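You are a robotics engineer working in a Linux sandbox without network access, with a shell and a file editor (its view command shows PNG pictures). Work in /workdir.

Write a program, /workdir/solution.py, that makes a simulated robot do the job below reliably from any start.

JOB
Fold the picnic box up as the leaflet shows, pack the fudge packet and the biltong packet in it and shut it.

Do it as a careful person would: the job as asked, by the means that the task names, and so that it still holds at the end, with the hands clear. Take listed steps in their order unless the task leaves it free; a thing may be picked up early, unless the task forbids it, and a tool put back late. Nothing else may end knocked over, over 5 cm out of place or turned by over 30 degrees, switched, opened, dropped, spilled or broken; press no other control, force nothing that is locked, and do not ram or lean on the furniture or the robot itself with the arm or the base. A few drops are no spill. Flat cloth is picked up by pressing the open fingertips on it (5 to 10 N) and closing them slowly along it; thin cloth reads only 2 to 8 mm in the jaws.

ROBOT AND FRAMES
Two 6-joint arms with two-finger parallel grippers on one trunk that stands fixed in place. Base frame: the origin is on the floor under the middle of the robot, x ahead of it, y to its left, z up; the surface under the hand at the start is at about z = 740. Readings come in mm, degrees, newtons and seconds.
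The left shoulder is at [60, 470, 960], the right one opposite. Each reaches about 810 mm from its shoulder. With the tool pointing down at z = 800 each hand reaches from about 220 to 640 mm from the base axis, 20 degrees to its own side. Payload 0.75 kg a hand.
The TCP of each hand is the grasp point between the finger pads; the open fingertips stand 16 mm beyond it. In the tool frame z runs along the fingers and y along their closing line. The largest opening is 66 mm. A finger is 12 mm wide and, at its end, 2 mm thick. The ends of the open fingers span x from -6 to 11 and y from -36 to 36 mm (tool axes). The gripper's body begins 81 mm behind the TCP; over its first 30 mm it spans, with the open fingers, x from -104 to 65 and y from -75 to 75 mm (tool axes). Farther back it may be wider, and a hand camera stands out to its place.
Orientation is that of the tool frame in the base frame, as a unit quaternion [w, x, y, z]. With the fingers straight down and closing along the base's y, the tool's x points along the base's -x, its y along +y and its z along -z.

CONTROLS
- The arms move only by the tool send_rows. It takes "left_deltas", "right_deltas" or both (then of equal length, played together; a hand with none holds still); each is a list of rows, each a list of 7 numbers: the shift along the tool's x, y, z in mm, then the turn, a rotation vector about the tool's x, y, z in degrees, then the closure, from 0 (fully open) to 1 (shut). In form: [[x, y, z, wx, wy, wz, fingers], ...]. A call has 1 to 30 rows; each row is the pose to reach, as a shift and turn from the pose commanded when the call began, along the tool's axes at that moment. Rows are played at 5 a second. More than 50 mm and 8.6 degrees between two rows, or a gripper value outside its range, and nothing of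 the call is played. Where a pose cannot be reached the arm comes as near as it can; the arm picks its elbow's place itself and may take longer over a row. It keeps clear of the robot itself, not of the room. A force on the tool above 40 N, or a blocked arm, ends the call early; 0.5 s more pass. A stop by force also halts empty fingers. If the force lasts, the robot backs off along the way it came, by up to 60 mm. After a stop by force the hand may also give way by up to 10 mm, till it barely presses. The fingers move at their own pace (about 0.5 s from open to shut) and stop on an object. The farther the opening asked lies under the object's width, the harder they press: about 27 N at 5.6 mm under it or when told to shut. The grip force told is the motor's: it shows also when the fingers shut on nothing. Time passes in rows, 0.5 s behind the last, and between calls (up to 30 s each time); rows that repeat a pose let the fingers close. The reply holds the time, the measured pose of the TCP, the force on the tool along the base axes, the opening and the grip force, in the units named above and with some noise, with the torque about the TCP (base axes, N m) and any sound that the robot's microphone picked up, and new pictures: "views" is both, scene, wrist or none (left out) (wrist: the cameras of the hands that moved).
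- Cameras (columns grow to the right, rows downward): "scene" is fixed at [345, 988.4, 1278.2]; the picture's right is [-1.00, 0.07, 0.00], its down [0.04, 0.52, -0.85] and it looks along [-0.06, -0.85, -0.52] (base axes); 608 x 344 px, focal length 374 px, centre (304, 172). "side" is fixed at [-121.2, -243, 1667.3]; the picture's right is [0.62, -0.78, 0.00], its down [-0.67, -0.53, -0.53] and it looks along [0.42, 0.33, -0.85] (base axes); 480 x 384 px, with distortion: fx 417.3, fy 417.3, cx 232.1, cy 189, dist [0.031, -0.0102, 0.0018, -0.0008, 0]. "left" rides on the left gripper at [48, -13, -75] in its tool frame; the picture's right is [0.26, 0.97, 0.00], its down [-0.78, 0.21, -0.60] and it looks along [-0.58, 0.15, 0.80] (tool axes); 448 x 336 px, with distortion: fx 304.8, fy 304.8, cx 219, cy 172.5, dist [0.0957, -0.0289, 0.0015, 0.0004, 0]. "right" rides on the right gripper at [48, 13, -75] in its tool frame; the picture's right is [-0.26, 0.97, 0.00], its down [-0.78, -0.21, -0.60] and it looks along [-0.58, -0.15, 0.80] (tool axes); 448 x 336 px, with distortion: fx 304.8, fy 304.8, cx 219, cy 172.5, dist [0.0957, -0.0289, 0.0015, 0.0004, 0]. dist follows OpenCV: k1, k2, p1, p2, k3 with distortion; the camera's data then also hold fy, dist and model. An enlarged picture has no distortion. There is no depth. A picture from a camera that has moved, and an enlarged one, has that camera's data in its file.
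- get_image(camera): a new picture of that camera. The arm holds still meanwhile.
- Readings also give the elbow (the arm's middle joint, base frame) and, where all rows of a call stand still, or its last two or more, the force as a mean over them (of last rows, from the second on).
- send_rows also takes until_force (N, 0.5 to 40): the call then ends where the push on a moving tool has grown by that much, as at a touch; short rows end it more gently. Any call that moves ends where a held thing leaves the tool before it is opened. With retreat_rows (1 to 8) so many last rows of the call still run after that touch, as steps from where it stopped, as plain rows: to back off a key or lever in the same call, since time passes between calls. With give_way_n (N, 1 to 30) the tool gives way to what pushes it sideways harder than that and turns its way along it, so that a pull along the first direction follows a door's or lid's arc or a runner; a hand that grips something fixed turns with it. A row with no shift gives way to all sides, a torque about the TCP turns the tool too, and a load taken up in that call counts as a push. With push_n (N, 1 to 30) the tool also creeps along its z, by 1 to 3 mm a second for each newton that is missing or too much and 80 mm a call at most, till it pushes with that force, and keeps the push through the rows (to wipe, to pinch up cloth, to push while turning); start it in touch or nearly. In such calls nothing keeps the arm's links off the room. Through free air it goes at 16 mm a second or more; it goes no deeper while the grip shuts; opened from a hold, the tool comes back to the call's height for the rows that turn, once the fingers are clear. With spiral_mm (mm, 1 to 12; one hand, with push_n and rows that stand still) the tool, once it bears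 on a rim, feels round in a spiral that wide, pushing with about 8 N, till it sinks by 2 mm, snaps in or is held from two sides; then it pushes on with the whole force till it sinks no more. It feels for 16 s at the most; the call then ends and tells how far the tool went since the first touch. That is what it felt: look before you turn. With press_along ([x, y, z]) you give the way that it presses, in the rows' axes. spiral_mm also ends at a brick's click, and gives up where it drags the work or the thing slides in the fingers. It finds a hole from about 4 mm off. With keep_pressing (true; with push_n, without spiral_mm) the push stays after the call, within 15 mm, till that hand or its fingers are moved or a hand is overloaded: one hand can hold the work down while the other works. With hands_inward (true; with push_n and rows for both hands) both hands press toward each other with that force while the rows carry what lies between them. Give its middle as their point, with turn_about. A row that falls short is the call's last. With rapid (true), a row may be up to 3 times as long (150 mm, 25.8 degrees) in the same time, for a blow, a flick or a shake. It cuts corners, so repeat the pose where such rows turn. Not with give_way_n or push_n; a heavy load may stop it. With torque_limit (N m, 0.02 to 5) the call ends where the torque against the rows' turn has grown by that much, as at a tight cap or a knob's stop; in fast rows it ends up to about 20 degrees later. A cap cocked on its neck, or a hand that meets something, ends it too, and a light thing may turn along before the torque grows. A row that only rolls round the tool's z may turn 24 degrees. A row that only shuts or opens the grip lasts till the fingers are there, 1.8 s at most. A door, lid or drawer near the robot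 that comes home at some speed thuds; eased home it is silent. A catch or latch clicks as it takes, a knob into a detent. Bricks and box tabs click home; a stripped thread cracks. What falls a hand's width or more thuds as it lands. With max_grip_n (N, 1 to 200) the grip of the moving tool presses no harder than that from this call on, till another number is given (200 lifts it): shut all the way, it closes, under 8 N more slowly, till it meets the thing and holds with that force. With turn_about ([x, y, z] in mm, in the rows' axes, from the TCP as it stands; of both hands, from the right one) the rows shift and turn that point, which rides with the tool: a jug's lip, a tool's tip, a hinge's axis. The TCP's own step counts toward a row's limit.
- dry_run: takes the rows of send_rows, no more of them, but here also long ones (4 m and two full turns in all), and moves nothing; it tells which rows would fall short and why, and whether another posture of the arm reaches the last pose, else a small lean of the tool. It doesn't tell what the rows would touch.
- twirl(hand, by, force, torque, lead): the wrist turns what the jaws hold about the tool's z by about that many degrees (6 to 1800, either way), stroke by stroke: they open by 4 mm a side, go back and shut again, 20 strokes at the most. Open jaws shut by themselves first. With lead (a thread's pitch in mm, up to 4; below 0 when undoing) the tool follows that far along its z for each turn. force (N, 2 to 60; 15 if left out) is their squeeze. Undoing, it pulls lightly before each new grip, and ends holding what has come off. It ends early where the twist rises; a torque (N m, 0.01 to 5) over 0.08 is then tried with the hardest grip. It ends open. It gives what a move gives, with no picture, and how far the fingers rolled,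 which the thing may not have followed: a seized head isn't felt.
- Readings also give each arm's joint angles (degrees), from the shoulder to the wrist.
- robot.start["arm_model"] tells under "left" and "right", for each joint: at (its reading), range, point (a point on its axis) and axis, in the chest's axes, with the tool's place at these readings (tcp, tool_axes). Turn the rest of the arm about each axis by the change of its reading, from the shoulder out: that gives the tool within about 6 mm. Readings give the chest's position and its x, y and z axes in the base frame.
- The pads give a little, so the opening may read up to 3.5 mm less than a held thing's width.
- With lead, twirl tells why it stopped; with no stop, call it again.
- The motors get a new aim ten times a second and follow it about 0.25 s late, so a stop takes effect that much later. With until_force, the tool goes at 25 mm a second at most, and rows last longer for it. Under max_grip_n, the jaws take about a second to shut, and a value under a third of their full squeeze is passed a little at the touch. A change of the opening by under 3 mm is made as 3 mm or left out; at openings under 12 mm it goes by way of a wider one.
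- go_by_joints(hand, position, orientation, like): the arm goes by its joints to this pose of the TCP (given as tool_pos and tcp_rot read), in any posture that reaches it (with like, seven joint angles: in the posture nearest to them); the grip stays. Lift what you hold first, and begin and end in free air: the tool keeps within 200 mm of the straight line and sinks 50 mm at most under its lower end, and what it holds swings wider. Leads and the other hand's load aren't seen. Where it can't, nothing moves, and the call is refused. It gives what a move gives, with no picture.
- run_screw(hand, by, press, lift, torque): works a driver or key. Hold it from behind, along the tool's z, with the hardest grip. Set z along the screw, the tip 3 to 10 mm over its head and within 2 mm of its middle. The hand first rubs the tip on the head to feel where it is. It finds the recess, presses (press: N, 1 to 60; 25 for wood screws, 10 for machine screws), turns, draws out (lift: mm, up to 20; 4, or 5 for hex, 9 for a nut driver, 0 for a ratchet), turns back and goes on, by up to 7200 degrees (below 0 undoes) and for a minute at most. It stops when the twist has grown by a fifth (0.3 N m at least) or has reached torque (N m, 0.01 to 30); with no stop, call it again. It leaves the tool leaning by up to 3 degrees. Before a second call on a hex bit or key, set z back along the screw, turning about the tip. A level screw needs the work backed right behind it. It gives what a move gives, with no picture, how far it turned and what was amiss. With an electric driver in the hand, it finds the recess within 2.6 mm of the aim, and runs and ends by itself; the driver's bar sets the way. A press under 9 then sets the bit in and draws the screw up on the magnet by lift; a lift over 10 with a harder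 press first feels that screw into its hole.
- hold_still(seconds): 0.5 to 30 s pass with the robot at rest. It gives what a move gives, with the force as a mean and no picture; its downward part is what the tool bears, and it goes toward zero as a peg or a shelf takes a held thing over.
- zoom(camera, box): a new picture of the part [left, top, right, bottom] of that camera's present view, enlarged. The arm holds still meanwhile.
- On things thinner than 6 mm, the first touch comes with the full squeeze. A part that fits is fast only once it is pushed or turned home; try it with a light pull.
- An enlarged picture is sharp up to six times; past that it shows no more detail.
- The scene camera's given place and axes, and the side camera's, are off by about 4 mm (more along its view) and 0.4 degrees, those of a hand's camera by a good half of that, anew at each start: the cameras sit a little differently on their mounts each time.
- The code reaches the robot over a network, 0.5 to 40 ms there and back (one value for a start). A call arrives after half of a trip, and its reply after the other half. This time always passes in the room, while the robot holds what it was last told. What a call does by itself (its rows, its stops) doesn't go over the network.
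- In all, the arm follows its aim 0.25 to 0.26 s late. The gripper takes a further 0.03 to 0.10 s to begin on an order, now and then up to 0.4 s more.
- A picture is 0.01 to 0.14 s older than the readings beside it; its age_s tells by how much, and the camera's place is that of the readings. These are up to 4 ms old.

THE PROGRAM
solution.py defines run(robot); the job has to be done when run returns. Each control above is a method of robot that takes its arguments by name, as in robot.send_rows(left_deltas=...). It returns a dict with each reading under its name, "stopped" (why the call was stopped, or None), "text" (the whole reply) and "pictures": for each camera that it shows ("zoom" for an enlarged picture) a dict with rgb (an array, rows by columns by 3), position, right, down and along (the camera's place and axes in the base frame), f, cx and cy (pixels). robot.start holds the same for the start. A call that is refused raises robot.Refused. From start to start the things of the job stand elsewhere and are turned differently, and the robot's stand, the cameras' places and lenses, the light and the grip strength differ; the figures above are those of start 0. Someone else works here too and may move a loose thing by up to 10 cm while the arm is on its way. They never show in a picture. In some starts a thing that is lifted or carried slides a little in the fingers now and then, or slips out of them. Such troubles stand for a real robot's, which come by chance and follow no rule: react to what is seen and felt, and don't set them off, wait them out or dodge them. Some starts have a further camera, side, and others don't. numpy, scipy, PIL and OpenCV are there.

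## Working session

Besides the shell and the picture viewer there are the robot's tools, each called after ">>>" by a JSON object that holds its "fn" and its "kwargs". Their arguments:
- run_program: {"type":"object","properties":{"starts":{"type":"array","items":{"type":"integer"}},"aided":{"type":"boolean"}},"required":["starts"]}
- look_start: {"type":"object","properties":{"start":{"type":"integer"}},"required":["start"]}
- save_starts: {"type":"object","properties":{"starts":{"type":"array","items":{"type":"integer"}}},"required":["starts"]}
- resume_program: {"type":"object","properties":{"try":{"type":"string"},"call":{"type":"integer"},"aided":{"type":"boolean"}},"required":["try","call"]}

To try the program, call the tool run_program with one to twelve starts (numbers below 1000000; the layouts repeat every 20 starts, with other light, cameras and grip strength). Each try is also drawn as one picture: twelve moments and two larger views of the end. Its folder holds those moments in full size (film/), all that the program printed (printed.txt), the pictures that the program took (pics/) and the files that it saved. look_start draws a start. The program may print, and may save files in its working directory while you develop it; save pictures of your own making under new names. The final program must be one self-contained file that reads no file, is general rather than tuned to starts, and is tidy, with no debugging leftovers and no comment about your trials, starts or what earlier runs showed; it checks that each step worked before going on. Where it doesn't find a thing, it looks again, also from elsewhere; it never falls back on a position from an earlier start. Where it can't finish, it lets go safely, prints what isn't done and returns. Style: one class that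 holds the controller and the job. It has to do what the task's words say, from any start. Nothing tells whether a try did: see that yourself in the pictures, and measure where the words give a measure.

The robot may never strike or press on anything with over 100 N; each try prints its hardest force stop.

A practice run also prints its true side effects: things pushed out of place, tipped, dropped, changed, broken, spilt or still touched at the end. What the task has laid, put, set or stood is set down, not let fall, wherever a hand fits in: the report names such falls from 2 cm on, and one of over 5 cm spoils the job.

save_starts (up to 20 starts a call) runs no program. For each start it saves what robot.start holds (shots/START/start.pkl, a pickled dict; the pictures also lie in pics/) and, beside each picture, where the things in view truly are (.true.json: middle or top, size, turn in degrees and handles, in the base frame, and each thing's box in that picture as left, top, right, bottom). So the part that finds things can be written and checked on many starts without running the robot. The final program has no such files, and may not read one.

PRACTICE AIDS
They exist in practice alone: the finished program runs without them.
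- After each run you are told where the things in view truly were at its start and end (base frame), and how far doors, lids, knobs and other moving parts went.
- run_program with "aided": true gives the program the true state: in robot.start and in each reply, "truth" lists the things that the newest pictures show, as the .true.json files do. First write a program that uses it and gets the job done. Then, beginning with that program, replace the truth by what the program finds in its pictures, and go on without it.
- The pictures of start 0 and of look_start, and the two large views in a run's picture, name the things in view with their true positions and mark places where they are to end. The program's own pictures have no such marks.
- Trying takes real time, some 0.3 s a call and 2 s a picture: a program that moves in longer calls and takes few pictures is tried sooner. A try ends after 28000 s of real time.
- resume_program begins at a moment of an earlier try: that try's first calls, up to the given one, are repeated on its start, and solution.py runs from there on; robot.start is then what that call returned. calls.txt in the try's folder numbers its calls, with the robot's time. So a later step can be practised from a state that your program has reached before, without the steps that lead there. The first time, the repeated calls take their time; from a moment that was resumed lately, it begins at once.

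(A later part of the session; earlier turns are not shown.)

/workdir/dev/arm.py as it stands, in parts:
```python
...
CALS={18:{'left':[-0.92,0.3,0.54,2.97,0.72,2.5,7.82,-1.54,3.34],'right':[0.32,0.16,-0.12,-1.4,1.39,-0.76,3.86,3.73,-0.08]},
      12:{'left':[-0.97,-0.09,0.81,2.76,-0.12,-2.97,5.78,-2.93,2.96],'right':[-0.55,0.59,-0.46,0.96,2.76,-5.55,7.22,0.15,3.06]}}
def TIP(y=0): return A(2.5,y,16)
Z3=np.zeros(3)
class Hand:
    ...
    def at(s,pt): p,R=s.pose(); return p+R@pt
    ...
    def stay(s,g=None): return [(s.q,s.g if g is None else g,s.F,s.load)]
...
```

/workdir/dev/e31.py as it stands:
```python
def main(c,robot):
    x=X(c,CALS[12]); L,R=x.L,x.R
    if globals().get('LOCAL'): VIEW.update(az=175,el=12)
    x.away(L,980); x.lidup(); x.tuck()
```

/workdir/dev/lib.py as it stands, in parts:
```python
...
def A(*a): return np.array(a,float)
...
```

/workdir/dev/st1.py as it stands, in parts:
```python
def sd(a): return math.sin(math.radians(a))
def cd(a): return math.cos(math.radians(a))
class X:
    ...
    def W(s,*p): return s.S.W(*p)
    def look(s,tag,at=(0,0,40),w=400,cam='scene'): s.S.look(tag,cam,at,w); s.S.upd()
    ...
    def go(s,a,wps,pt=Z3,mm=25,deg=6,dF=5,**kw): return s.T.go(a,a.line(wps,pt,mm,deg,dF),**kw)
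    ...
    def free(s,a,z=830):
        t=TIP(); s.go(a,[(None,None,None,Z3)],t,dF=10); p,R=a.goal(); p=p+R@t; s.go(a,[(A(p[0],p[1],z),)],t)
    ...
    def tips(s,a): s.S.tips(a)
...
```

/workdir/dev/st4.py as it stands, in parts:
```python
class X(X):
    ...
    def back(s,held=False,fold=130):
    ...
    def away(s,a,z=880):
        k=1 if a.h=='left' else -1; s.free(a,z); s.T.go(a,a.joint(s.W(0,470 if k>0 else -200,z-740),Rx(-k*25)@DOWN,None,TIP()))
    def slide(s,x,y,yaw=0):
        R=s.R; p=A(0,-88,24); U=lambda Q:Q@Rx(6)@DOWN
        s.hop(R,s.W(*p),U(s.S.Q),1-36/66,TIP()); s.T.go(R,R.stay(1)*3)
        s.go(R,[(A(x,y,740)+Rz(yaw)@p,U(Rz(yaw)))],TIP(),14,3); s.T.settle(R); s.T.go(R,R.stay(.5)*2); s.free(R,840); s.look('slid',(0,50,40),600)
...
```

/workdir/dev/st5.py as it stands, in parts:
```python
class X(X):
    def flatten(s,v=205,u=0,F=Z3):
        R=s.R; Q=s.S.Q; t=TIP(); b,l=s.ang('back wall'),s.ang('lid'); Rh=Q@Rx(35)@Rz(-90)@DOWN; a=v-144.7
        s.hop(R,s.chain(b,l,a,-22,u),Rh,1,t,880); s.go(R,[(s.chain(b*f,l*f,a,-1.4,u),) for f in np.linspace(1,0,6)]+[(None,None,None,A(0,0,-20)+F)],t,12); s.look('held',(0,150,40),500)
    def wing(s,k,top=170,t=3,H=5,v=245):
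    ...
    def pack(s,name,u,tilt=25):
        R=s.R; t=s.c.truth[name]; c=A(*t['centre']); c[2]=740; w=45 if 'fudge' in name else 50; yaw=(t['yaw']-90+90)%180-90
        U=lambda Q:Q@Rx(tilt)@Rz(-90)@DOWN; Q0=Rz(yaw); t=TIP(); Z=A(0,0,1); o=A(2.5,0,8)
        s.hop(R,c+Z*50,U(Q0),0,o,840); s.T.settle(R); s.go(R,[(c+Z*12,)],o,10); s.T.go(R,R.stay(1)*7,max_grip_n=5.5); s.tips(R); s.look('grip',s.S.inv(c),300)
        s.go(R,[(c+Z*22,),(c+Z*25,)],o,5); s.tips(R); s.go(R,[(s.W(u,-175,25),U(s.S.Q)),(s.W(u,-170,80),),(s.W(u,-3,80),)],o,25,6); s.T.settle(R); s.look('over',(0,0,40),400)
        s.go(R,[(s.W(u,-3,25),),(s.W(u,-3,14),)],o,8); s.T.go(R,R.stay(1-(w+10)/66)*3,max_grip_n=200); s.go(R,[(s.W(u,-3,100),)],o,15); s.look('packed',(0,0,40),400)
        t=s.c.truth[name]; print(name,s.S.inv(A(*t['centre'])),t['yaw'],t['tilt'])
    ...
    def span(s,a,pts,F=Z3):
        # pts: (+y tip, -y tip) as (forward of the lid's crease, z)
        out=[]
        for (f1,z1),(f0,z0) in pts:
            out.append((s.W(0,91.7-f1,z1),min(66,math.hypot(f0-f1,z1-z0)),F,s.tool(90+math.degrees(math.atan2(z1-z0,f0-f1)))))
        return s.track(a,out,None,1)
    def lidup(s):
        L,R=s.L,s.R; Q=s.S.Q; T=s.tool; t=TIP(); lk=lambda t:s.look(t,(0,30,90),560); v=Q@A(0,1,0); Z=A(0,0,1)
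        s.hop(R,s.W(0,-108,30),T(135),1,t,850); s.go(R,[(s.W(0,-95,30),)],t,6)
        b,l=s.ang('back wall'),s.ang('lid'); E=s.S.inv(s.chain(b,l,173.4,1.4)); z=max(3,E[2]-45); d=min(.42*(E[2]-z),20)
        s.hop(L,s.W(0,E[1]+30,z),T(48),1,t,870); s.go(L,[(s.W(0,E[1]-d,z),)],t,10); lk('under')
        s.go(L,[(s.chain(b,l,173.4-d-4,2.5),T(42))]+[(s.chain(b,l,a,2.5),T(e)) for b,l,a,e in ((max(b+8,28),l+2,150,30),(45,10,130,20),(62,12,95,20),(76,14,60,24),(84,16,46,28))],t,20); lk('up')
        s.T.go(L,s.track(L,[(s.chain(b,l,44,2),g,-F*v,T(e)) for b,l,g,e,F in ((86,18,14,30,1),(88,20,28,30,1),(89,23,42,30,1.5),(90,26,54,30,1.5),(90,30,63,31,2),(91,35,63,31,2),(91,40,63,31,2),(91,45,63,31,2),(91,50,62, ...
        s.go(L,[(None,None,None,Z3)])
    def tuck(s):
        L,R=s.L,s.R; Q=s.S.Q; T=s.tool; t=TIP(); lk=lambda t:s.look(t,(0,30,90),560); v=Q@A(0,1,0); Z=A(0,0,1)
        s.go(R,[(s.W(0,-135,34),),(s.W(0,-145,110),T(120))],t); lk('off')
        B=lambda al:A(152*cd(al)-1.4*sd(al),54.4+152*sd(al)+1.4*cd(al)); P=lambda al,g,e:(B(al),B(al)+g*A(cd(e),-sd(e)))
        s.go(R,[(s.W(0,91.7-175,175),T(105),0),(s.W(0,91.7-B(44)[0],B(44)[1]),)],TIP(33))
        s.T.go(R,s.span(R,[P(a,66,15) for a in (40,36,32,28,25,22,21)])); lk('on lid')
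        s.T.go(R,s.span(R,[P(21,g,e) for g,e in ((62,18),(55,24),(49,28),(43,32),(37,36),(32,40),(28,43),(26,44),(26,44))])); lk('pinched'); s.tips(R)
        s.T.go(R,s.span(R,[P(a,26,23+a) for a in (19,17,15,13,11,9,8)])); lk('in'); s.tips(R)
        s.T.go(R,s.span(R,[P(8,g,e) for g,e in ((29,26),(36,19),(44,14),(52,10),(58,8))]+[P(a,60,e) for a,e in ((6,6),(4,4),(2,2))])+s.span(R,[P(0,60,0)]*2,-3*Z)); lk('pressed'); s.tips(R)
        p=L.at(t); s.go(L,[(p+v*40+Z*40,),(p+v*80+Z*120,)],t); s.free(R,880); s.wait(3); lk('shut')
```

View /workdir/dev/m.png

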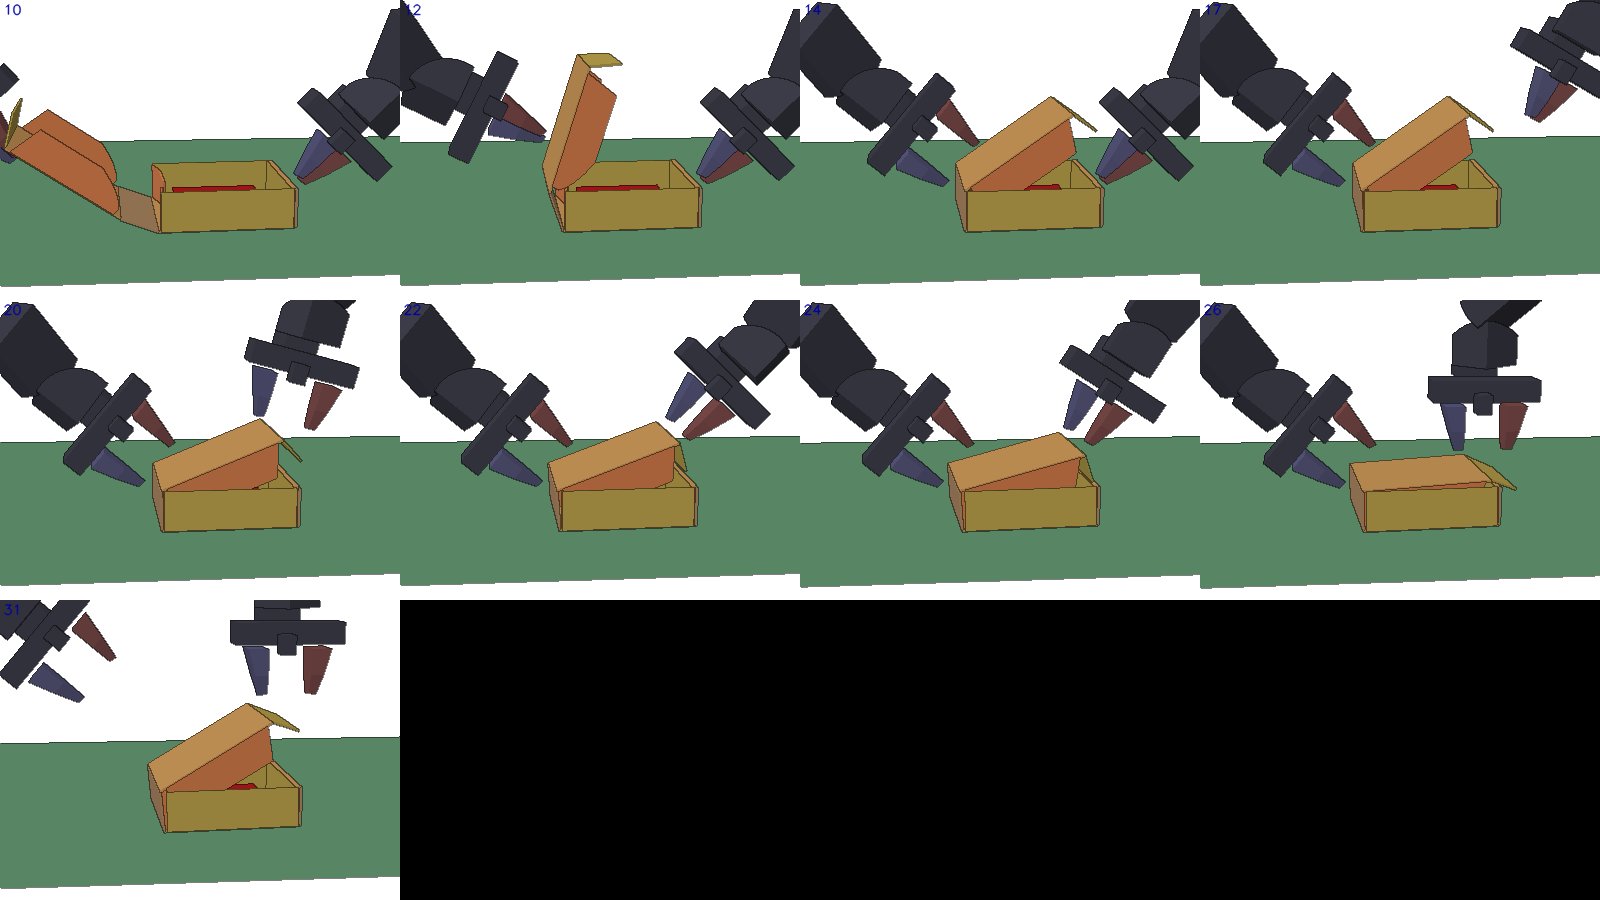

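```bash
cd /workdir; python3 - <<'E'
s=open('dev/st5.py').read()
a=s.index("        B=lambda al:A(152*cd(al)")
b=s.index("        p=L.at(t); s.go(L,[(p+v*40")
s=s[:a]+'''        B=lambda al,r=135:A(r*cd(al)-1.4*sd(al),54.4+r*sd(al)+1.4*cd(al)); P=lambda al,g,e,r=135:(B(al,r),B(al,r)+g*A(cd(e),-sd(e)))
        s.go(R,[(s.W(0,91.7-150,185),T(105),0),(s.W(0,91.7-B(46,150)[0],B(46,150)[1]),)],TIP(33))
        s.T.go(R,s.span(R,[P(a,66,e,150) for a,e in ((42,15),(38,16),(35,17),(32,18),(29,19),(27,20))])); lk('on lid')
        s.T.go(R,s.span(R,[(B(a,r),q) for a,r,q in ((27,148,(187,98)),(27,145,(177,97)),(27,142,(168,96)),(27,138,(160,96)),(27,135,(153,96)),(27,132,(147,96)),(27,132,(147,96)))])); lk('pinched'); s.tips(R)
        s.T.go(R,s.span(R,[(B(a,132),q) for a,q in ((24,(149,89)),(21,(151,82)),(18,(153,74)),(15,(156,66)),(13,(158,63)),(11,(161,62)),(9,(165,61)))])); lk('in'); s.tips(R)
        s.T.go(R,s.span(R,[(B(a,132),q) for a,q in ((8,(172,63)),(7,(180,64)),(6,(188,64)),(4,(195,63)),(2,(196,60)))])+s.span(R,[P(0,64,0,132)]*3,-3*Z)); lk('pressed'); s.tips(R)
'''+s[b:]
open('dev/st5.py','w').write(s)
E
dev/loc "12,box=(370,-85,0),**TRAY2(back_wall=36,lid_flap=70,right_lid_wing=93,left_lid_wing=93)" dev/prim.py dev/st1.py dev/st2.py dev/st3.py dev/st4.py dev/st5.py dev/e31.py
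```

```text
[10] under t=13.58 rs:91 ls:91 rbe:102 lbe:96 rfe:90 lfe:90 fw:89 wt:90 iw:90 bw:21 l:13 rlw:93 llw:93 lf:70 [367.5, -80.5, 741.3] 1.8 0
[12] up t=17.28 rs:91 ls:91 rbe:102 lbe:96 rfe:90 lfe:90 fw:89 wt:90 iw:90 bw:72 l:36 rlw:93 llw:93 lf:70 [367.2, -81.9, 741.4] 1.9 0
[14] ajar t=20.18 rs:91 ls:91 rbe:102 lbe:96 rfe:90 lfe:90 fw:89 wt:90 iw:90 bw:91 l:55 rlw:93 llw:93 lf:70 [367.0, -85.8, 741.4] 1.9 0
    left +y [-0.4 92.8 35.6] -y [-0.5 53.2 82.1] F [ 1.5  0.3 -6. ] T [-148.7   11.9  -19. ] gap 61.1 gf 0.5 dq [ 0.3  0.4  0.2  0.2 -0.1  0.2]
[17] off t=22.58 rs:91 ls:91 rbe:102 lbe:96 rfe:90 lfe:90 fw:89 wt:90 iw:90 bw:90 l:56 rlw:93 llw:93 lf:70 [367.5, -85.8, 741.4] 1.8 0
[20] on lid t=26.18 rs:91 ls:91 rbe:102 lbe:96 rfe:90 lfe:90 fw:89 wt:90 iw:90 bw:90 l:63 rlw:93 llw:93 lf:70 [367.6, -85.9, 741.4] 1.7 0
[22] pinched t=28.08 rs:91 ls:91 rbe:91 lbe:90 rfe:90 lfe:90 fw:89 wt:90 iw:90 bw:86 l:69 rlw:93 llw:93 lf:106 [377.6, -78.5, 741.3] 2.0 0
    right +y [ -1.7 -36.7 119.5] -y [ -1.8 -66.7  99.7] F [-1.6 -4.9  8.1] T [-28.1 -30.  -14. ] gap 36.0 gf 0.7 dq [ 1.   0.3  0.2 -0.   0.3  0.6]
[24] in t=29.98 rs:91 ls:91 rbe:91 lbe:90 rfe:90 lfe:90 fw:89 wt:90 iw:90 bw:88 l:83 rlw:92 llw:92 lf:98 [380.7, -77.4, 741.4] 4.0 0
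    right +y [ -0.1 -43.6  78.3] -y [ -1.6 -78.9  62.6] F [-10.4  -9.7   6.8] T [ 115.4 -198.5  -80. ] gap 38.6 gf 2.2 dq [ 0.7  0.3 -0.1  0.2  0.1 -0. ]
[26] pressed t=32.28 rs:91 ls:91 rbe:92 lbe:90 rfe:90 lfe:90 fw:89 wt:90 iw:90 bw:91 l:89 rlw:92 llw:92 lf:91 [381.5, -80.2, 741.4] 5.2 0
    right +y [ -0.3 -36.3  56. ] -y [  -1.9 -100.4   55.6] F [-5.7 -5.5  7. ] T [ 144.5 -122.6    2. ] gap 64.1 gf 0.3 dq [-0.   0.1 -0.1  0.   0.5 -0.2]
[31] shut t=39.18 rs:91 ls:91 rbe:91 lbe:90 rfe:90 lfe:90 fw:89 wt:90 iw:90 bw:88 l:92 rlw:92 llw:92 lf:88 [380.1, -80.1, 741.3] 5.0 0
10.7s real, 39s sim, peak 21 {'base|fudge packet': 3.6, 'base|biltong packet': 2.0}
near {}
```

View /workdir/dev/m.png

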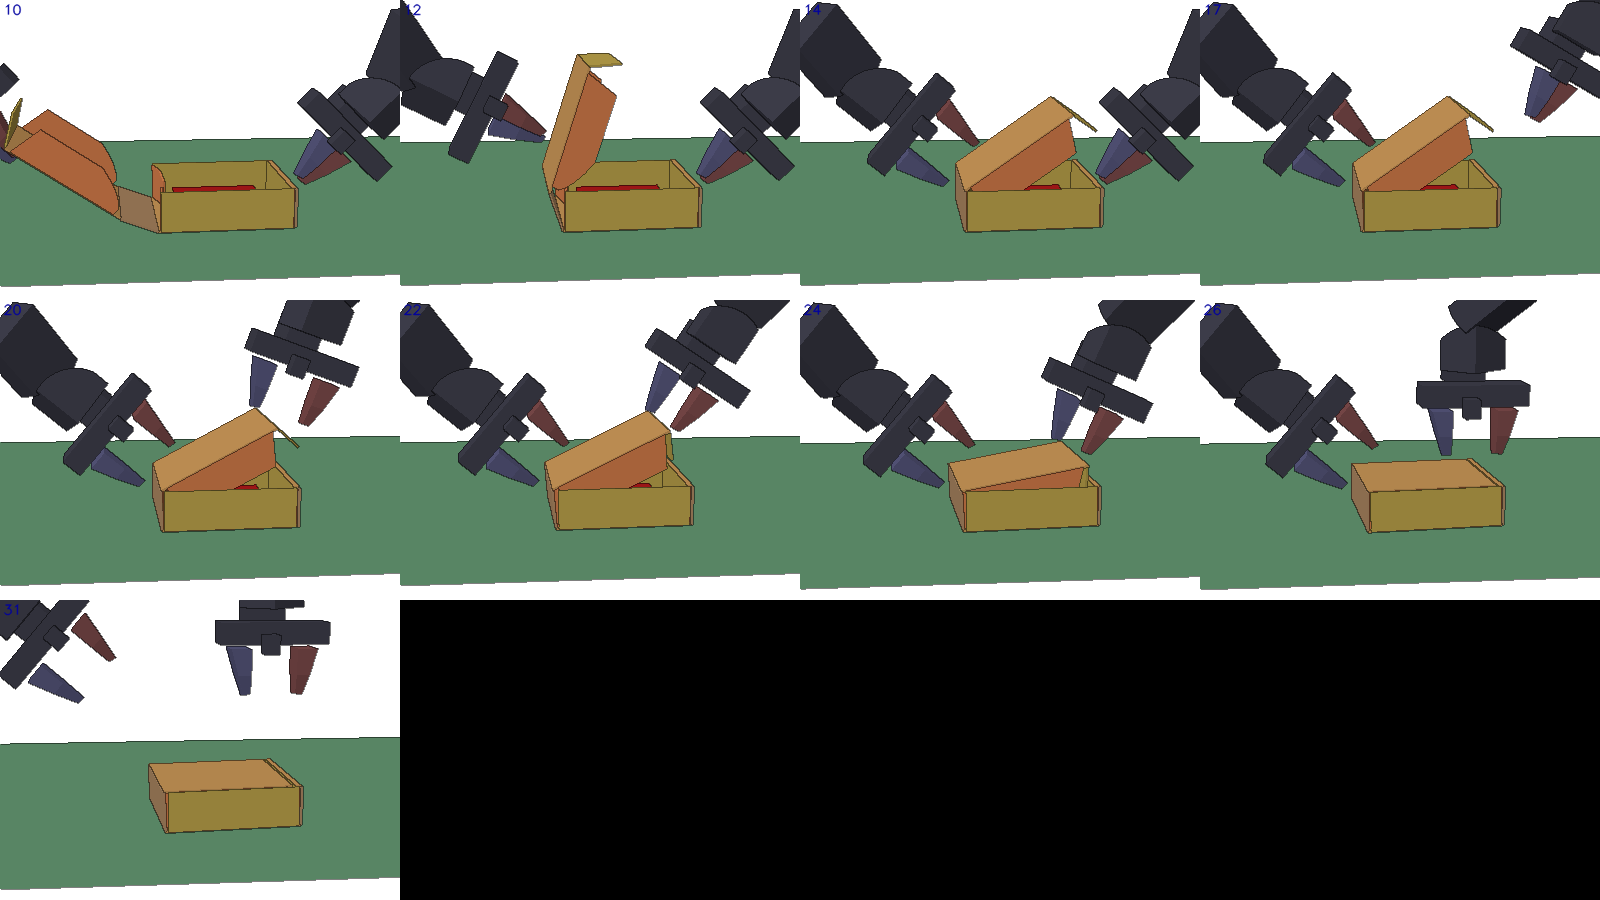

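```bash
cd /workdir; cat > dev/e32.py <<'E'
def main(c,robot):
    x=X(c,CALS[12]); L,R=x.L,x.R
    if globals().get('LOCAL'): VIEW.update(az=175,el=25)
    x.back(); x.away(L,980); x.free(R,850); x.look('step 7',(0,200,90),600); x.look('packets',(0,-300,0),400)
    x.pack('biltong packet',30); x.pack('fudge packet',-32)
    x.slide(378,-85); x.flatten(); x.wing(1); x.wing(-1); x.away(L); x.away(R); x.look('rest',(0,200,90),600); x.lidup(); x.tuck()
E
dev/loc "12,box=(345,86,3),**TRAY(False)" dev/prim.py dev/st1.py dev/st2.py dev/st3.py dev/st4.py dev/st5.py dev/e32.py
```

```text
   stroke from 0.04799999999999999 to 42: off -2.8 gf 0.9 tip [  1.9 304.  147.4]
[10] lift t=18.98 rs:91 ls:91 rbe:102 lbe:96 rfe:90 lfe:90 fw:89 wt:90 iw:90 l:6 lf:1 [346.4, 82.1, 741.3] 3.4 0
[13] scooped t=23.38 rs:91 ls:91 rbe:102 lbe:96 rfe:90 lfe:90 fw:89 wt:90 iw:90 bw:5 l:30 lf:2 [346.8, 81.4, 741.3] 3.7 0
[15] gripped t=25.28 rs:91 ls:91 rbe:102 lbe:96 rfe:90 lfe:90 fw:89 wt:90 iw:90 bw:5 l:29 lf:4 [346.8, 81.5, 741.3] 3.7 0
    left +y [  1.1 300.2 110.5] -y [  1.1 298.7 112.3] F [-7.8 -3.1 10.1] T [193.6 -90.7 124. ] gap 2.4 gf 12.2 dq [ 0.   0.2 -0.2 -0.1  0.3 -0. ]
[18] back up t=29.98 rs:91 ls:91 rbe:102 lbe:96 rfe:90 lfe:90 fw:89 wt:90 iw:90 bw:73 l:23 lf:-5 [343.5, 84.4, 741.3] 2.9 0
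[21] flap t=35.88 rs:91 ls:91 rbe:102 lbe:96 rfe:90 lfe:90 fw:89 wt:90 iw:90 bw:3 l:10 lf:129 [342.8, 85.5, 741.3] 3.0 0
[25] rest t=39.78 rs:91 ls:91 rbe:102 lbe:96 rfe:90 lfe:90 fw:89 wt:90 iw:90 bw:23 l:9 lf:66 [342.8, 85.6, 741.3] 3.2 0
[31] step 7 t=46.28 rs:91 ls:91 rbe:102 lbe:96 rfe:90 lfe:90 fw:89 wt:90 iw:90 bw:20 l:9 lf:66 [342.7, 86.7, 741.3] 3.3 0
[32] packets t=46.28 rs:91 ls:91 rbe:102 lbe:96 rfe:90 lfe:90 fw:89 wt:90 iw:90 bw:20 l:9 lf:66 [342.7, 86.7, 741.3] 3.3 0
    right +y [  60.8 -322.8    4.9] -y [  55.3 -372.5    4.8] F [-13.4  -5.9   7.1] T [  84.4 -289.4  -60. ] gap 50.0 gf 5.5 dq [-0.1  0.   0.  -0.   0.1  0. ]
[38] grip t=54.58 rs:91 ls:91 rbe:102 lbe:96 rfe:90 lfe:90 fw:89 wt:90 iw:90 bw:20 l:9 lf:66 [341.7, 92.1, 741.3] 4.0 0
    right +y [  58.3 -328.4   17.9] -y [  52.2 -378.    17.7] F [11.7  3.8 -7.5] T [-49.2 256.1  44. ] gap 50.0 gf 5.5 dq [-0.1 -0.   0.1 -0.1  0.2 -0. ]
[43] over t=62.38 rs:91 ls:91 rbe:102 lbe:96 rfe:90 lfe:90 fw:89 wt:90 iw:90 bw:20 l:9 lf:66 [340.8, 97.1, 741.3] 4.7 0
[47] packed t=67.48 rs:91 ls:91 rbe:102 lbe:96 rfe:90 lfe:90 fw:89 wt:90 iw:90 bw:20 l:9 lf:66 [341.6, 100.1, 741.4] 4.4 0
biltong packet [30.  -4.6 13.8] 93.6 0
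    right +y [ -37.5 -290.3    4.4] -y [ -82.  -283.7    4.4] F [-6.5 -3.6 12. ] T [-58.7 -72.7 -42. ] gap 45.0 gf 5.5 dq [ 0.   0.  -0.2 -0.   0.1  0. ]
[52] grip t=74.68 rs:91 ls:91 rbe:102 lbe:96 rfe:90 lfe:90 fw:89 wt:90 iw:90 bw:20 l:9 lf:66 [344.1, 102.0, 741.3] 2.7 0
    right +y [ -30.8 -292.7   17.4] -y [ -75.5 -287.4   17.3] F [  6.8   6.1 -13.3] T [23.8 80.  44. ] gap 45.0 gf 5.5 dq [ 0.1 -0.  -0.   0.1  0.1 -0. ]
[56] over t=80.18 rs:91 ls:91 rbe:102 lbe:96 rfe:90 lfe:90 fw:89 wt:90 iw:90 bw:20 l:9 lf:66 [346.0, 103.4, 741.4] 1.5 0
[60] packed t=85.28 rs:91 ls:91 rbe:102 lbe:96 rfe:90 lfe:90 fw:89 wt:90 iw:90 bw:20 l:9 lf:66 [347.2, 105.0, 741.4] 1.5 0
fudge packet [-31.7  -3.3  13.8] -86.9 0
[68] slid t=97.38 rs:91 ls:91 rbe:102 lbe:96 rfe:90 lfe:90 fw:89 wt:90 iw:90 bw:14 l:6 lf:66 [376.1, -85.3, 741.4] 0.2 0
[73] held t=106.18 rs:91 ls:91 rbe:102 lbe:96 rfe:90 lfe:90 fw:89 wt:90 iw:90 lf:66 [375.3, -84.4, 741.4] 0.6 0
   stroke from 0.1 to 40: off -1.2 gf 2.0 tip [116.  245.3  30.3]
[81] lift t=119.28 rs:91 ls:91 rbe:102 lbe:96 rfe:90 lfe:90 fw:89 wt:90 iw:90 rlw:17 lf:66 [375.6, -84.5, 741.4] 0.6 0
   stroke from 17.2 to 60: off -5.0 gf 1.3 tip [100.7 243.   31. ]
[87] over 170 t=129.48 rs:91 ls:91 rbe:102 lbe:96 rfe:90 lfe:90 fw:89 wt:90 iw:90 rlw:172 lf:66 [375.7, -84.6, 741.4] 0.6 0
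    left +y [ 30.5 244.2   8.6] -y [ 44.5 244.1   7.5] F [ 1.2 -0.  13.2] T [ 0.  2. -5.] gap 14.0 gf 0.2 dq [ 0.3 -0.1 -0.2  0.1  0.   0. ]
[90] right lid wing t=132.28 rs:91 ls:91 rbe:102 lbe:96 rfe:90 lfe:90 fw:89 wt:90 iw:90 rlw:92 lf:66 [375.8, -84.7, 741.4] 0.6 0
   stroke from 0.2 to 40: off -10.5 gf 0 tip [-106.7  247.1   31.4]
[98] lift t=142.78 rs:91 ls:91 rbe:102 lbe:96 rfe:90 lfe:90 fw:89 wt:90 iw:90 rlw:92 llw:16 lf:66 [372.9, -86.6, 741.3] 0.3 0
   stroke from 15.9 to 60: off -7.6 gf 0.7 tip [-98.  245.8  32.4]
[104] over 170 t=152.98 rs:91 ls:91 rbe:102 lbe:96 rfe:90 lfe:90 fw:89 wt:90 iw:90 rlw:92 llw:170 lf:66 [362.3, -89.1, 741.3] -3.8 0
    left +y [-51.9 244.9   8.1] -y [-37.9 246.1   8.6] F [-7.   5.6 12.4] T [-117.5 -117.     0. ] gap 14.1 gf 0.6 dq [-0.3 -0.1 -0.   0.1  0.5 -0. ]
[107] left lid wing t=155.78 rs:91 ls:91 rbe:102 lbe:96 rfe:90 lfe:90 fw:89 wt:90 iw:90 rlw:92 llw:90 lf:66 [353.8, -90.1, 741.4] -5.2 0
[114] rest t=167.78 rs:91 ls:91 rbe:102 lbe:96 rfe:90 lfe:90 fw:89 wt:90 iw:90 bw:5 l:2 rlw:92 llw:90 lf:66 [336.5, -90.9, 741.4] -9.0 0
[121] under t=176.38 rs:91 ls:91 rbe:102 lbe:96 rfe:90 lfe:90 fw:89 wt:90 iw:90 bw:5 l:2 rlw:92 llw:90 lf:66 [336.5, -91.1, 741.4] -9.0 0
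[123] up t=180.88 rs:91 ls:91 rbe:102 lbe:96 rfe:90 lfe:90 fw:89 wt:90 iw:90 bw:73 l:34 rlw:92 llw:90 lf:66 [336.0, -91.2, 741.4] -8.7 0
[125] ajar t=183.78 rs:91 ls:91 rbe:102 lbe:96 rfe:90 lfe:90 fw:90 wt:90 iw:90 bw:91 l:54 rlw:92 llw:90 lf:66 [336.5, -92.6, 741.4] -9.0 0
    left +y [ 0.8 92.6 35.9] -y [ 0.8 52.9 82.3] F [ 1.   2.7 -4.1] T [-128.1   16.1  -27. ] gap 61.1 gf 0.5 dq [-0.1  0.5  0.1  0.1 -0.1  0.1]
[128] off t=186.18 rs:91 ls:91 rbe:102 lbe:96 rfe:90 lfe:90 fw:89 wt:90 iw:90 bw:91 l:55 rlw:92 llw:90 lf:66 [336.8, -92.4, 741.4] -9.1 0
[131] on lid t=189.78 rs:91 ls:91 rbe:102 lbe:96 rfe:90 lfe:90 fw:89 wt:90 iw:90 bw:90 l:62 rlw:92 llw:90 lf:66 [336.9, -92.5, 741.4] -9.2 0
[133] pinched t=191.68 rs:91 ls:91 rbe:90 lbe:90 rfe:90 lfe:90 fw:89 wt:90 iw:90 bw:85 l:65 rlw:92 llw:90 lf:92 [351.3, -83.8, 741.3] -9.3 0
    right +y [  0.5 -31.7 129.3] -y [ -0.1 -73.2 101. ] F [ -7.1 -14.7  15.4] T [ 133.3 -121.   -83. ] gap 50.2 gf 22.0 dq [ 1.3  1.   0.3 -0.4  0.5  0.2]
[135] in t=193.58 rs:91 ls:91 rbe:91 lbe:90 rfe:90 lfe:90 fw:89 wt:90 iw:90 bw:88 l:83 rlw:90 llw:89 lf:100 [354.9, -82.9, 741.3] -7.2 0
    right +y [  1.5 -43.1  78.1] -y [ -0.2 -78.3  62.4] F [ -7.2 -12.7   7.8] T [ 151.  -142.2  -55. ] gap 38.6 gf 2.2 dq [ 0.9  0.2 -0.   0.2  0.1 -0.1]
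[137] pressed t=195.88 rs:90 ls:91 rbe:91 lbe:90 rfe:90 lfe:90 fw:89 wt:90 iw:90 bw:90 l:89 rlw:88 llw:89 lf:91 [353.2, -88.8, 741.4] -4.7 0
    right +y [  2.7 -30.6  58.3] -y [ -0.2 -94.6  57.5] F [-1.6 -3.   8.2] T [ 94.1 -33.4   3. ] gap 64.1 gf 0.3 dq [ 0.   0.   0.4  0.   0.4 -0.2]
[142] shut t=202.78 rs:90 ls:91 rbe:90 lbe:90 rfe:90 lfe:90 fw:89 wt:90 iw:90 bw:88 l:91 rlw:88 llw:89 lf:88 [352.8, -88.8, 741.4] -4.8 0
54.0s real, 203s sim, peak 32 {'biltong packet|right finger1': 22.2, 'biltong packet|right finger-1': 22.6, 'base|biltong packet': 10.0, 'fudge packet|right finger1': 21.9, 'fudge packet|right finger-1': 22.2, 'base|fudge packet': 3.5, 'biltong packet|right side': 1.6, 'biltong packet|right lid wing': 7.4}
near {'left cam|right finger-1': (11, 105), 'right mount|right back ear': (0, 111)}
```

```bash
cd /workdir; python3 - <<'E'
s=open('dev/st5.py').read()
a=s.index("        B=lambda al,r=135")
b=s.index("        s.T.go(R,s.span(R,[(B(a,132),q) for a,q in ((8,(172,63))")
s=s[:a]+'''        B=lambda al,r=135:A(r*cd(al)-1.4*sd(al),54.4+r*sd(al)+1.4*cd(al)); P=lambda al,g,e,r=135:(B(al,r),B(al,r)+g*A(cd(e),-sd(e)))
        Fl=lambda al,f,d:A(173.4*cd(al)+d*cd(f-al)+1.4*sd(f-al),54.4+173.4*sd(al)-d*sd(f-al)+1.4*cd(f-al))
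        s.go(R,[(s.W(0,91.7-150,190),T(95),0),(s.W(0,91.7-B(46,142)[0],B(46,142)[1]),T(85))],TIP(33))
        s.T.go(R,s.span(R,[(B(a,142),Fl(a,40,31)) for a in (42,38,35,32,30,29,29)])); lk('on lid'); s.go(L,[(None,None,None,-2*v)])
        s.T.go(R,s.span(R,[(B(b,r),Fl(a,f,d)) for b,r,a,f,d in ((29,142,29,48,31),(29,142,28.5,58,31),(29,141,28,68,31),(29,140,27.5,78,31),(28.5,138,27,88,31),(28,136,26,98,32),(27.5,134,25,107,33),(27,132,24,115,34),(26,132,23,123,35),(25,132,22,127,35))])); lk('pinched'); s.tips(R)
        s.T.go(R,s.span(R,[(B(a,132),q) for a,q in ((22,(152,79)),(18,(154,72)),(15,(156,66)),(13,(158,63)),(11,(161,62)),(9,(165,61)))])); lk('in'); s.tips(R); s.go(L,[(None,None,None,Z3)])
'''+s[b:]
s=s.replace("s.T.go(R,R.stay(1-(w+10)/66)*3,max_grip_n=200); s.go(R,[(s.W(u,-3,100),)],o,15)","s.T.go(R,R.stay(1-(w+10)/66)*3); s.go(R,[(s.W(u,-3,100),)],o,15,max_grip_n=200)")
open('dev/st5.py','w').write(s)
E
for f in 58 72; do dev/loc "12,box=(370,-85,0),**TRAY2(back_wall=36,lid_flap=$f,right_lid_wing=93,left_lid_wing=93)" dev/prim.py dev/st1.py dev/st2.py dev/st3.py dev/st4.py dev/st5.py dev/e31.py | tail -11; done
dev/rs 044_start12 240 dev/arm.py dev/prim.py dev/st1.py dev/st2.py dev/st3.py dev/st4.py dev/st5.py dev/e32.py
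```

```text
[17] off t=22.38 rs:91 ls:91 rbe:102 lbe:96 rfe:90 lfe:90 fw:89 wt:90 iw:90 bw:90 l:55 rlw:93 llw:93 lf:57 [366.5, -86.0, 741.4] 1.6 0
[20] on lid t=26.78 rs:91 ls:91 rbe:102 lbe:96 rfe:90 lfe:90 fw:89 wt:90 iw:90 bw:89 l:61 rlw:93 llw:93 lf:57 [366.6, -86.1, 741.4] 1.6 0
[23] pinched t=29.98 rs:91 ls:91 rbe:95 lbe:95 rfe:90 lfe:90 fw:89 wt:90 iw:90 bw:86 l:72 rlw:93 llw:93 lf:114 [372.1, -87.3, 741.3] 3.8 0
    right +y [ -1.8 -32.3 111.5] -y [ -3.4 -66.6  85.3] F [-3.1 -4.   9.6] T [-118.6  -20.2  -25. ] gap 43.2 gf 1.0 dq [ 0.9  0.2 -0.3  0.3  0.2  0.1]
[25] in t=31.68 rs:91 ls:91 rbe:95 lbe:94 rfe:90 lfe:90 fw:89 wt:90 iw:90 bw:88 l:83 rlw:93 llw:93 lf:97 [376.8, -86.0, 741.4] 6.4 0
    right +y [ -1.8 -44.4  78.2] -y [ -3.8 -79.7  62.5] F [-10.5  -9.3   7. ] T [  99.4 -199.3  -79. ] gap 38.7 gf 2.8 dq [ 0.8  0.3 -0.1  0.2  0.1 -0. ]
[28] pressed t=34.68 rs:91 ls:91 rbe:94 lbe:94 rfe:90 lfe:90 fw:89 wt:90 iw:90 bw:90 l:90 rlw:93 llw:93 lf:90 [377.9, -86.0, 741.4] 5.3 0
    right +y [  0.4 -37.9  56.4] -y [   1.6 -102.    56. ] F [-4.7 -4.2  7.5] T [121.9 -93.7   2. ] gap 64.1 gf 0.5 dq [-0.1  0.1 -0.1 -0.   0.5 -0.2]
[33] shut t=41.58 rs:91 ls:91 rbe:94 lbe:93 rfe:90 lfe:90 fw:89 wt:90 iw:90 bw:88 l:91 rlw:93 llw:93 lf:88 [376.5, -86.0, 741.3] 5.1 0
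13.1s real, 42s sim, peak 16 {'base|fudge packet': 3.8, 'base|biltong packet': 2.1}
near {}
[17] off t=22.58 rs:91 ls:91 rbe:102 lbe:96 rfe:90 lfe:90 fw:89 wt:90 iw:90 bw:90 l:56 rlw:93 llw:93 lf:72 [367.0, -86.0, 741.4] 1.5 0
[20] on lid t=26.98 rs:91 ls:91 rbe:102 lbe:96 rfe:90 lfe:90 fw:89 wt:90 iw:90 bw:89 l:61 rlw:93 llw:93 lf:72 [367.1, -86.1, 741.4] 1.5 0
[23] pinched t=30.18 rs:91 ls:91 rbe:96 lbe:96 rfe:90 lfe:90 fw:89 wt:90 iw:90 bw:87 l:72 rlw:93 llw:93 lf:116 [371.5, -87.6, 741.4] 3.5 0
    right +y [ -1.8 -30.9 111.5] -y [ -3.3 -65.2  85.3] F [-3.1 -3.6  9.4] T [-116.5  -20.9  -26. ] gap 43.2 gf 0.8 dq [ 0.8  0.2 -0.2  0.3  0.1  0.1]
[25] in t=31.88 rs:91 ls:91 rbe:96 lbe:95 rfe:90 lfe:90 fw:89 wt:90 iw:90 bw:88 l:83 rlw:93 llw:93 lf:101 [375.8, -86.4, 741.4] 5.7 0
    right +y [ -2.  -43.   78.4] -y [ -3.6 -78.3  62.7] F [-10.3  -8.9   7.1] T [ 102.3 -193.1  -78. ] gap 38.6 gf 2.3 dq [ 0.6  0.3 -0.1  0.1  0.1 -0. ]
[28] pressed t=34.88 rs:91 ls:91 rbe:96 lbe:95 rfe:90 lfe:90 fw:89 wt:90 iw:90 bw:91 l:89 rlw:93 llw:93 lf:91 [377.2, -84.6, 741.4] 5.1 0
    right +y [ -0.5 -40.3  56. ] -y [   0.1 -104.4   55.6] F [-4.8 -4.5  7.2] T [121.7 -98.2   3. ] gap 64.1 gf 0.3 dq [-0.1  0.  -0.1 -0.   0.5 -0.2]
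[33] shut t=41.78 rs:91 ls:91 rbe:96 lbe:95 rfe:90 lfe:90 fw:89 wt:90 iw:90 bw:89 l:91 rlw:93 llw:93 lf:88 [375.9, -84.5, 741.3] 5.0 0
8.8s real, 42s sim, peak 17 {'base|fudge packet': 3.5, 'base|biltong packet': 2.0}
near {}
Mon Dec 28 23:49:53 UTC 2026
```

>>> {"fn": "resume_program", "kwargs": {"try": "044_start12", "call": 240, "aided": true}}

```text
start 12: the program ran to its end; ended at 347 s after 3 calls; force stops 1, the hardest at 40 N; side effects: none; picture: runs/045_start12/film.png
truly, at the start (base frame, mm): picnic box middle [375.0, 124.0, 741.0], turned 8.0 degrees; fudge packet middle [304.0, -193.0, 751.0], turned -94.0 degrees; picnic box inside top [375.0, 126.0, 743.0], turned 8.0 degrees; biltong packet middle [424.0, -258.0, 751.0], turned 177.0 degrees; picnic box left side middle [263.0, 109.0, 741.0], turned to 0.0 degrees (shut 90.0, open 0.0); picnic box front wall middle [391.0, 7.0, 741.0], turned to -0.0 degrees (shut 90.0, open 0.0); picnic box left front ear middle [279.0, -7.0, 741.0], turned to -0.0 degrees (shut 90.0, open 0.0); picnic box wall top middle [395.0, -22.0, 741.0], turned to -0.0 degrees (shut 90.0, open 0.0); picnic box inner wall middle [399.0, -52.0, 741.0], turned to -0.0 degrees (shut 90.0, open 0.0); picnic box right side middle [487.0, 140.0, 741.0], turned to 0.0 degrees (shut 90.0, open 0.0); picnic box back wall middle [359.0, 242.0, 741.0], turned to -0.0 degrees (shut 90.0, open 0.0); picnic box right front ear middle [503.0, 23.0, 741.0], turned to -0.0 degrees (shut 90.0, open 0.0); picnic box left back ear middle [247.0, 225.0, 741.0], turned to 0.0 degrees (shut 90.0, open 0.0); picnic box right back ear middle [471.0, 256.0, 741.0], turned to 0.0 degrees (shut 90.0, open 0.0);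 picnic box lid middle [344.0, 354.0, 741.0], turned to 0.0 degrees (shut 90.0, open 0.0); soap mould leaflet middle [676.0, -126.0, 873.0], turned 90.0 degrees
truly, at the end (base frame, mm): picnic box middle [345.0, 86.0, 741.0], turned 3.0 degrees; fudge packet middle [304.0, -193.0, 751.0], turned -94.0 degrees; picnic box inside top [345.0, 88.0, 743.0], turned 3.0 degrees; biltong packet middle [424.0, -258.0, 751.0], turned 177.0 degrees; picnic box right back ear middle [399.0, 171.0, 767.0], turned to 102.7 degrees (shut 90.0, open 0.0); picnic box back wall middle [340.0, 204.0, 742.0], turned to 0.0 degrees (shut 90.0, open 0.0); picnic box left back ear middle [285.0, 169.0, 767.0], turned to 96.1 degrees (shut 90.0, open 0.0); picnic box right side middle [431.0, 90.0, 768.0], turned to 91.4 degrees (shut 90.0, open 0.0); picnic box left side middle [259.0, 82.0, 768.0], turned to 91.4 degrees (shut 90.0, open 0.0); picnic box wall top middle [349.0, -2.0, 795.0], turned to 79.7 degrees (shut 90.0, open 0.0); picnic box right front ear middle [406.0, 1.0, 767.0], turned to 89.6 degrees (shut 90.0, open 0.0); picnic box inner wall middle [349.0, 2.0, 770.0], turned to 99.4 degrees (shut 90.0, open 0.0); picnic box front wall middle [349.0, -5.0, 768.0], turned to 89.6 degrees (shut 90.0, open 0.0); picnic box lid middle [335.0, 317.0, 742.0], turned to -0.0 degrees (shut 90.0, open 0.0); picnic box left front ear middle [293.0, -5.0, 767.0], turned to 89.6 degrees (shut 90.0, open 0.0); picnic box right lid wing middle [437.0, 325.0, 742.0], turned to 0.0 degrees (shut 90.0, open 0.0)
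truly, parts that move: picnic box left side turns from 90 (shut) to 0 (open) degrees: 0 at the start, 0 to 91.9 on the way, 91.4 at the end; picnic box front wall turns from 90 (shut) to 0 (open) degrees: -0 at the start, -0 to 90.9 on the way, 89.6 at the end; picnic box left front ear turns from 90 (shut) to 0 (open) degrees: -0 at the start, -0 to 100.4 on the way, 89.6 at the end; picnic box wall top turns from 90 (shut) to 0 (open) degrees: -0 at the start, -1.3 to 97.7 on the way, 79.7 at the end; picnic box inner wall turns from 90 (shut) to 0 (open) degrees: -0 at the start, -0.9 to 110.5 on the way, 99.4 at the end; picnic box right side turns from 90 (shut) to 0 (open) degrees: 0 at the start, 0 to 92 on the way, 91.4 at the end; picnic box back wall turns from 90 (shut) to 0 (open) degrees: -0 at the start, -0 to -0 on the way, 0 at the end; picnic box right front ear turns from 90 (shut) to 0 (open) degrees: -0 at the start, -0 to 101.8 on the way, 89.6 at the end
```

```bash
cd /workdir; dev/show; cat runs/045_start12/printed.txt | tail; tail -4 runs/045_start12/calls.txt; python3 - <<'E'
import pickle
L=pickle.load(open('runs/045_start12/log.pkl','rb'))
for r in L[1:]: print(r.get('text','')[:900]); print()
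E
```

```text
STOPPED stopped in row 5 (right hand): the force on the tool passed its limit at 40 N (the reading
Traceback (most recent call last):
  File "solution.py", line 671, in run
    try: main(c,robot)
         ~~~~^^^^^^^^^
  File "solution.py", line 664, in main
    x.back(); x.away(L,980); x.free(R,850); x.look('step 7',(0,200,90),600); x.look('packets',(0,-300,0),400)
    ~~~~~~^^
  File "solution.py", line 563, in back
    if not held: s.hold(R,0,58,Rx(33)@DOWN,18)
                 ~~~~~~^^^^^^^^^^^^^^^^^^^^^^^
  File "solution.py", line 359, in hold
    t=TIP(); s.hop(a,s.W(u,v,14),s.S.Q@R,1,t,z); s.go(a,[(s.W(u,v,2.8),),(None,None,None,F+A(0,0,-N))],t,5)
                                                 ~~~~^^^^^^^^^^^^^^^^^^^^^^^^^^^^^^^^^^^^^^^^^^^^^^^^^^^^^^
  File "solution.py", line 352, in go
    def go(s,a,wps,pt=Z3,mm=25,deg=6,dF=5,**kw): return s.T.go(a,a.line(wps,pt,mm,deg,dF),**kw)
                                                        ~~~~~~^^^^^^^^^^^^^^^^^^^^^^^^^^^^^^^^^
  File "solution.py", line 284, in go
    def go(s,a,path,**kw): return s.run(**{a.h[0].upper():path},**kw)
                                  ~~~~~^^^^^^^^^^^^^^^^^^^^^^^^^^^^^^
  File "solution.py", line 282, in run
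    if r['stopped']: raise RuntimeError(r['stopped'])
                     ^^^^^^^^^^^^^^^^^^^^^^^^^^^^^^^^
RuntimeError: stopped in row 5 (right hand): the force on the tool passed its limit at 40 N (the readings are from after the stop) (hand on the other arm); the commanded pose is now the measured one
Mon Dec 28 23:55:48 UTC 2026
240 341.6 s zoom
241 344.1 s send_rows
242 345.4 s send_rows
243 346.8 s send_rows
time: 344.1
left_tool_pos: [364.9, 152.7, 844.1]
left_tcp_rot: [0.025, -0.048, 0.95, -0.309]
left_force: [1.8, 15.1, -5.4]
left_ft_torque: [-1.96, 0.01, -0.18]
left_finger_gap: 0.0
left_grasp_force: 20.8
left_joint angles: [34.7, 18.1, 0.0, 119.5, 59.9, 30.3, -9.6]
left_elbow: [183.2, 384.8, 1227.0]
right_tool_pos: [369.0, 127.8, 855.1]
right_tcp_rot: [0.007, 0.034, 0.952, 0.305]
right_force: [-2.1, -21.6, 5.5]
right_ft_torque: [1.86, 0.05, 0.37]
right_finger_gap: 0.0
right_grasp_force: 21.3
right_joint angles: [57.9, 53.9, 0.0, 49.8, 22.6, 46.6, 50.7]
right_elbow: [207.0, -234.8, 1089.0]
right joints allow a turn about the tool's z of: [120.0, -220.0]
chest position: [0.1, 0.1, 960.1]
chest axes: [[1.0, 0.0, 0.0], [0.0, 1.0, 0.0], [0.0, 0.0, 1.0]]

time: 345.4
left_tool_pos: [367.0, 167.2, 832.0]
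left_tcp_rot: [0.019, -0.066, 0.953, -0.295]
left_force: [3.6, 19.0, -22.3]
left_ft_torque: [-1.85, 0.52, 0.0]
left_finger_gap: 0.0
left_grasp_force: 21.1
left_joint angles: [33.2, 18.9, 0.0, 120.5, 59.1, 29.9, -8.9]
left_elbow: [188.2, 386.1, 1225.0]
right_tool_pos: [378.2, 150.4, 842.4]
right_tcp_rot: [0.027, 0.034, 0.933, 0.358]
right_force: [-6.8, -23.0, 28.2]
right_ft_torque: [2.11, 0.32, 0.45]
right_finger_gap: 0.0
right_grasp_force: 21.2
right_joint angles: [58.1, 57.4, 0.0, 48.2, 27.6, 38.5, 46.1]
right_elbow: [210.1, -227.9, 1071.0]
right joints allow a turn about the tool's z of: [130.0, -220.0]
chest position: [0.1, 0.1, 960.1]
chest axes: [[1.0, 0.0, 0.0], [0.0, 1.0, 0.0], [0.0, 0.0, 1.0]]

time: 346.8
left_tool_pos: [367.0, 170.2, 828.5]
left_tcp_rot: [0.017, -0.068, 0.954, -0.292]
left_force: [0.9, 0.4, -2.3]
left_ft_torque: [-0.04, -0.06, -0.02]
left_finger_gap: 0.0
left_grasp_force: 21.1
left_joint angles: [32.9, 19.2, 0.0, 120.7, 58.9, 29.9, -8.8]
left_elbow: [190.1, 385.8, 1224.2]
right_tool_pos: [379.6, 152.3, 839.4]
right_tcp_rot: [0.029, 0.034, 0.931, 0.362]
right_force: [-2.6, -4.2, 1.0]
right_ft_torque: [0.14, 0.0, 0.05]
right_finger_gap: 0.0
right_grasp_force: 0.0
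right_joint angles: [58.1, 58.0, 0.0, 47.8, 28.1, 37.7, 45.5]
right_elbow: [211.0, -226.9, 1067.9]
right joints allow a turn about the tool's z of: [130.0, -220.0]
chest position: [0.1, 0.1, 960.1]
chest axes: [[1.0, 0.0, 0.0], [0.0, 1.0, 0.0], [0.0, 0.0, 1.0]]
stops so far: 1, the hardest at 40 N
stopped in row 5 (right hand): the force on the tool passed its limit at 40 N (the readings are from after
```

```bash
cd /workdir; sed -i 's/    x.back(); x.away(L,980)/    x.away(L); x.back(); x.away(L,980)/' dev/e32.py; dev/rs 044_start12 240 dev/arm.py dev/prim.py dev/st1.py dev/st2.py dev/st3.py dev/st4.py dev/st5.py dev/e32.py
```

```text
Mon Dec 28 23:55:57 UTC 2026
```

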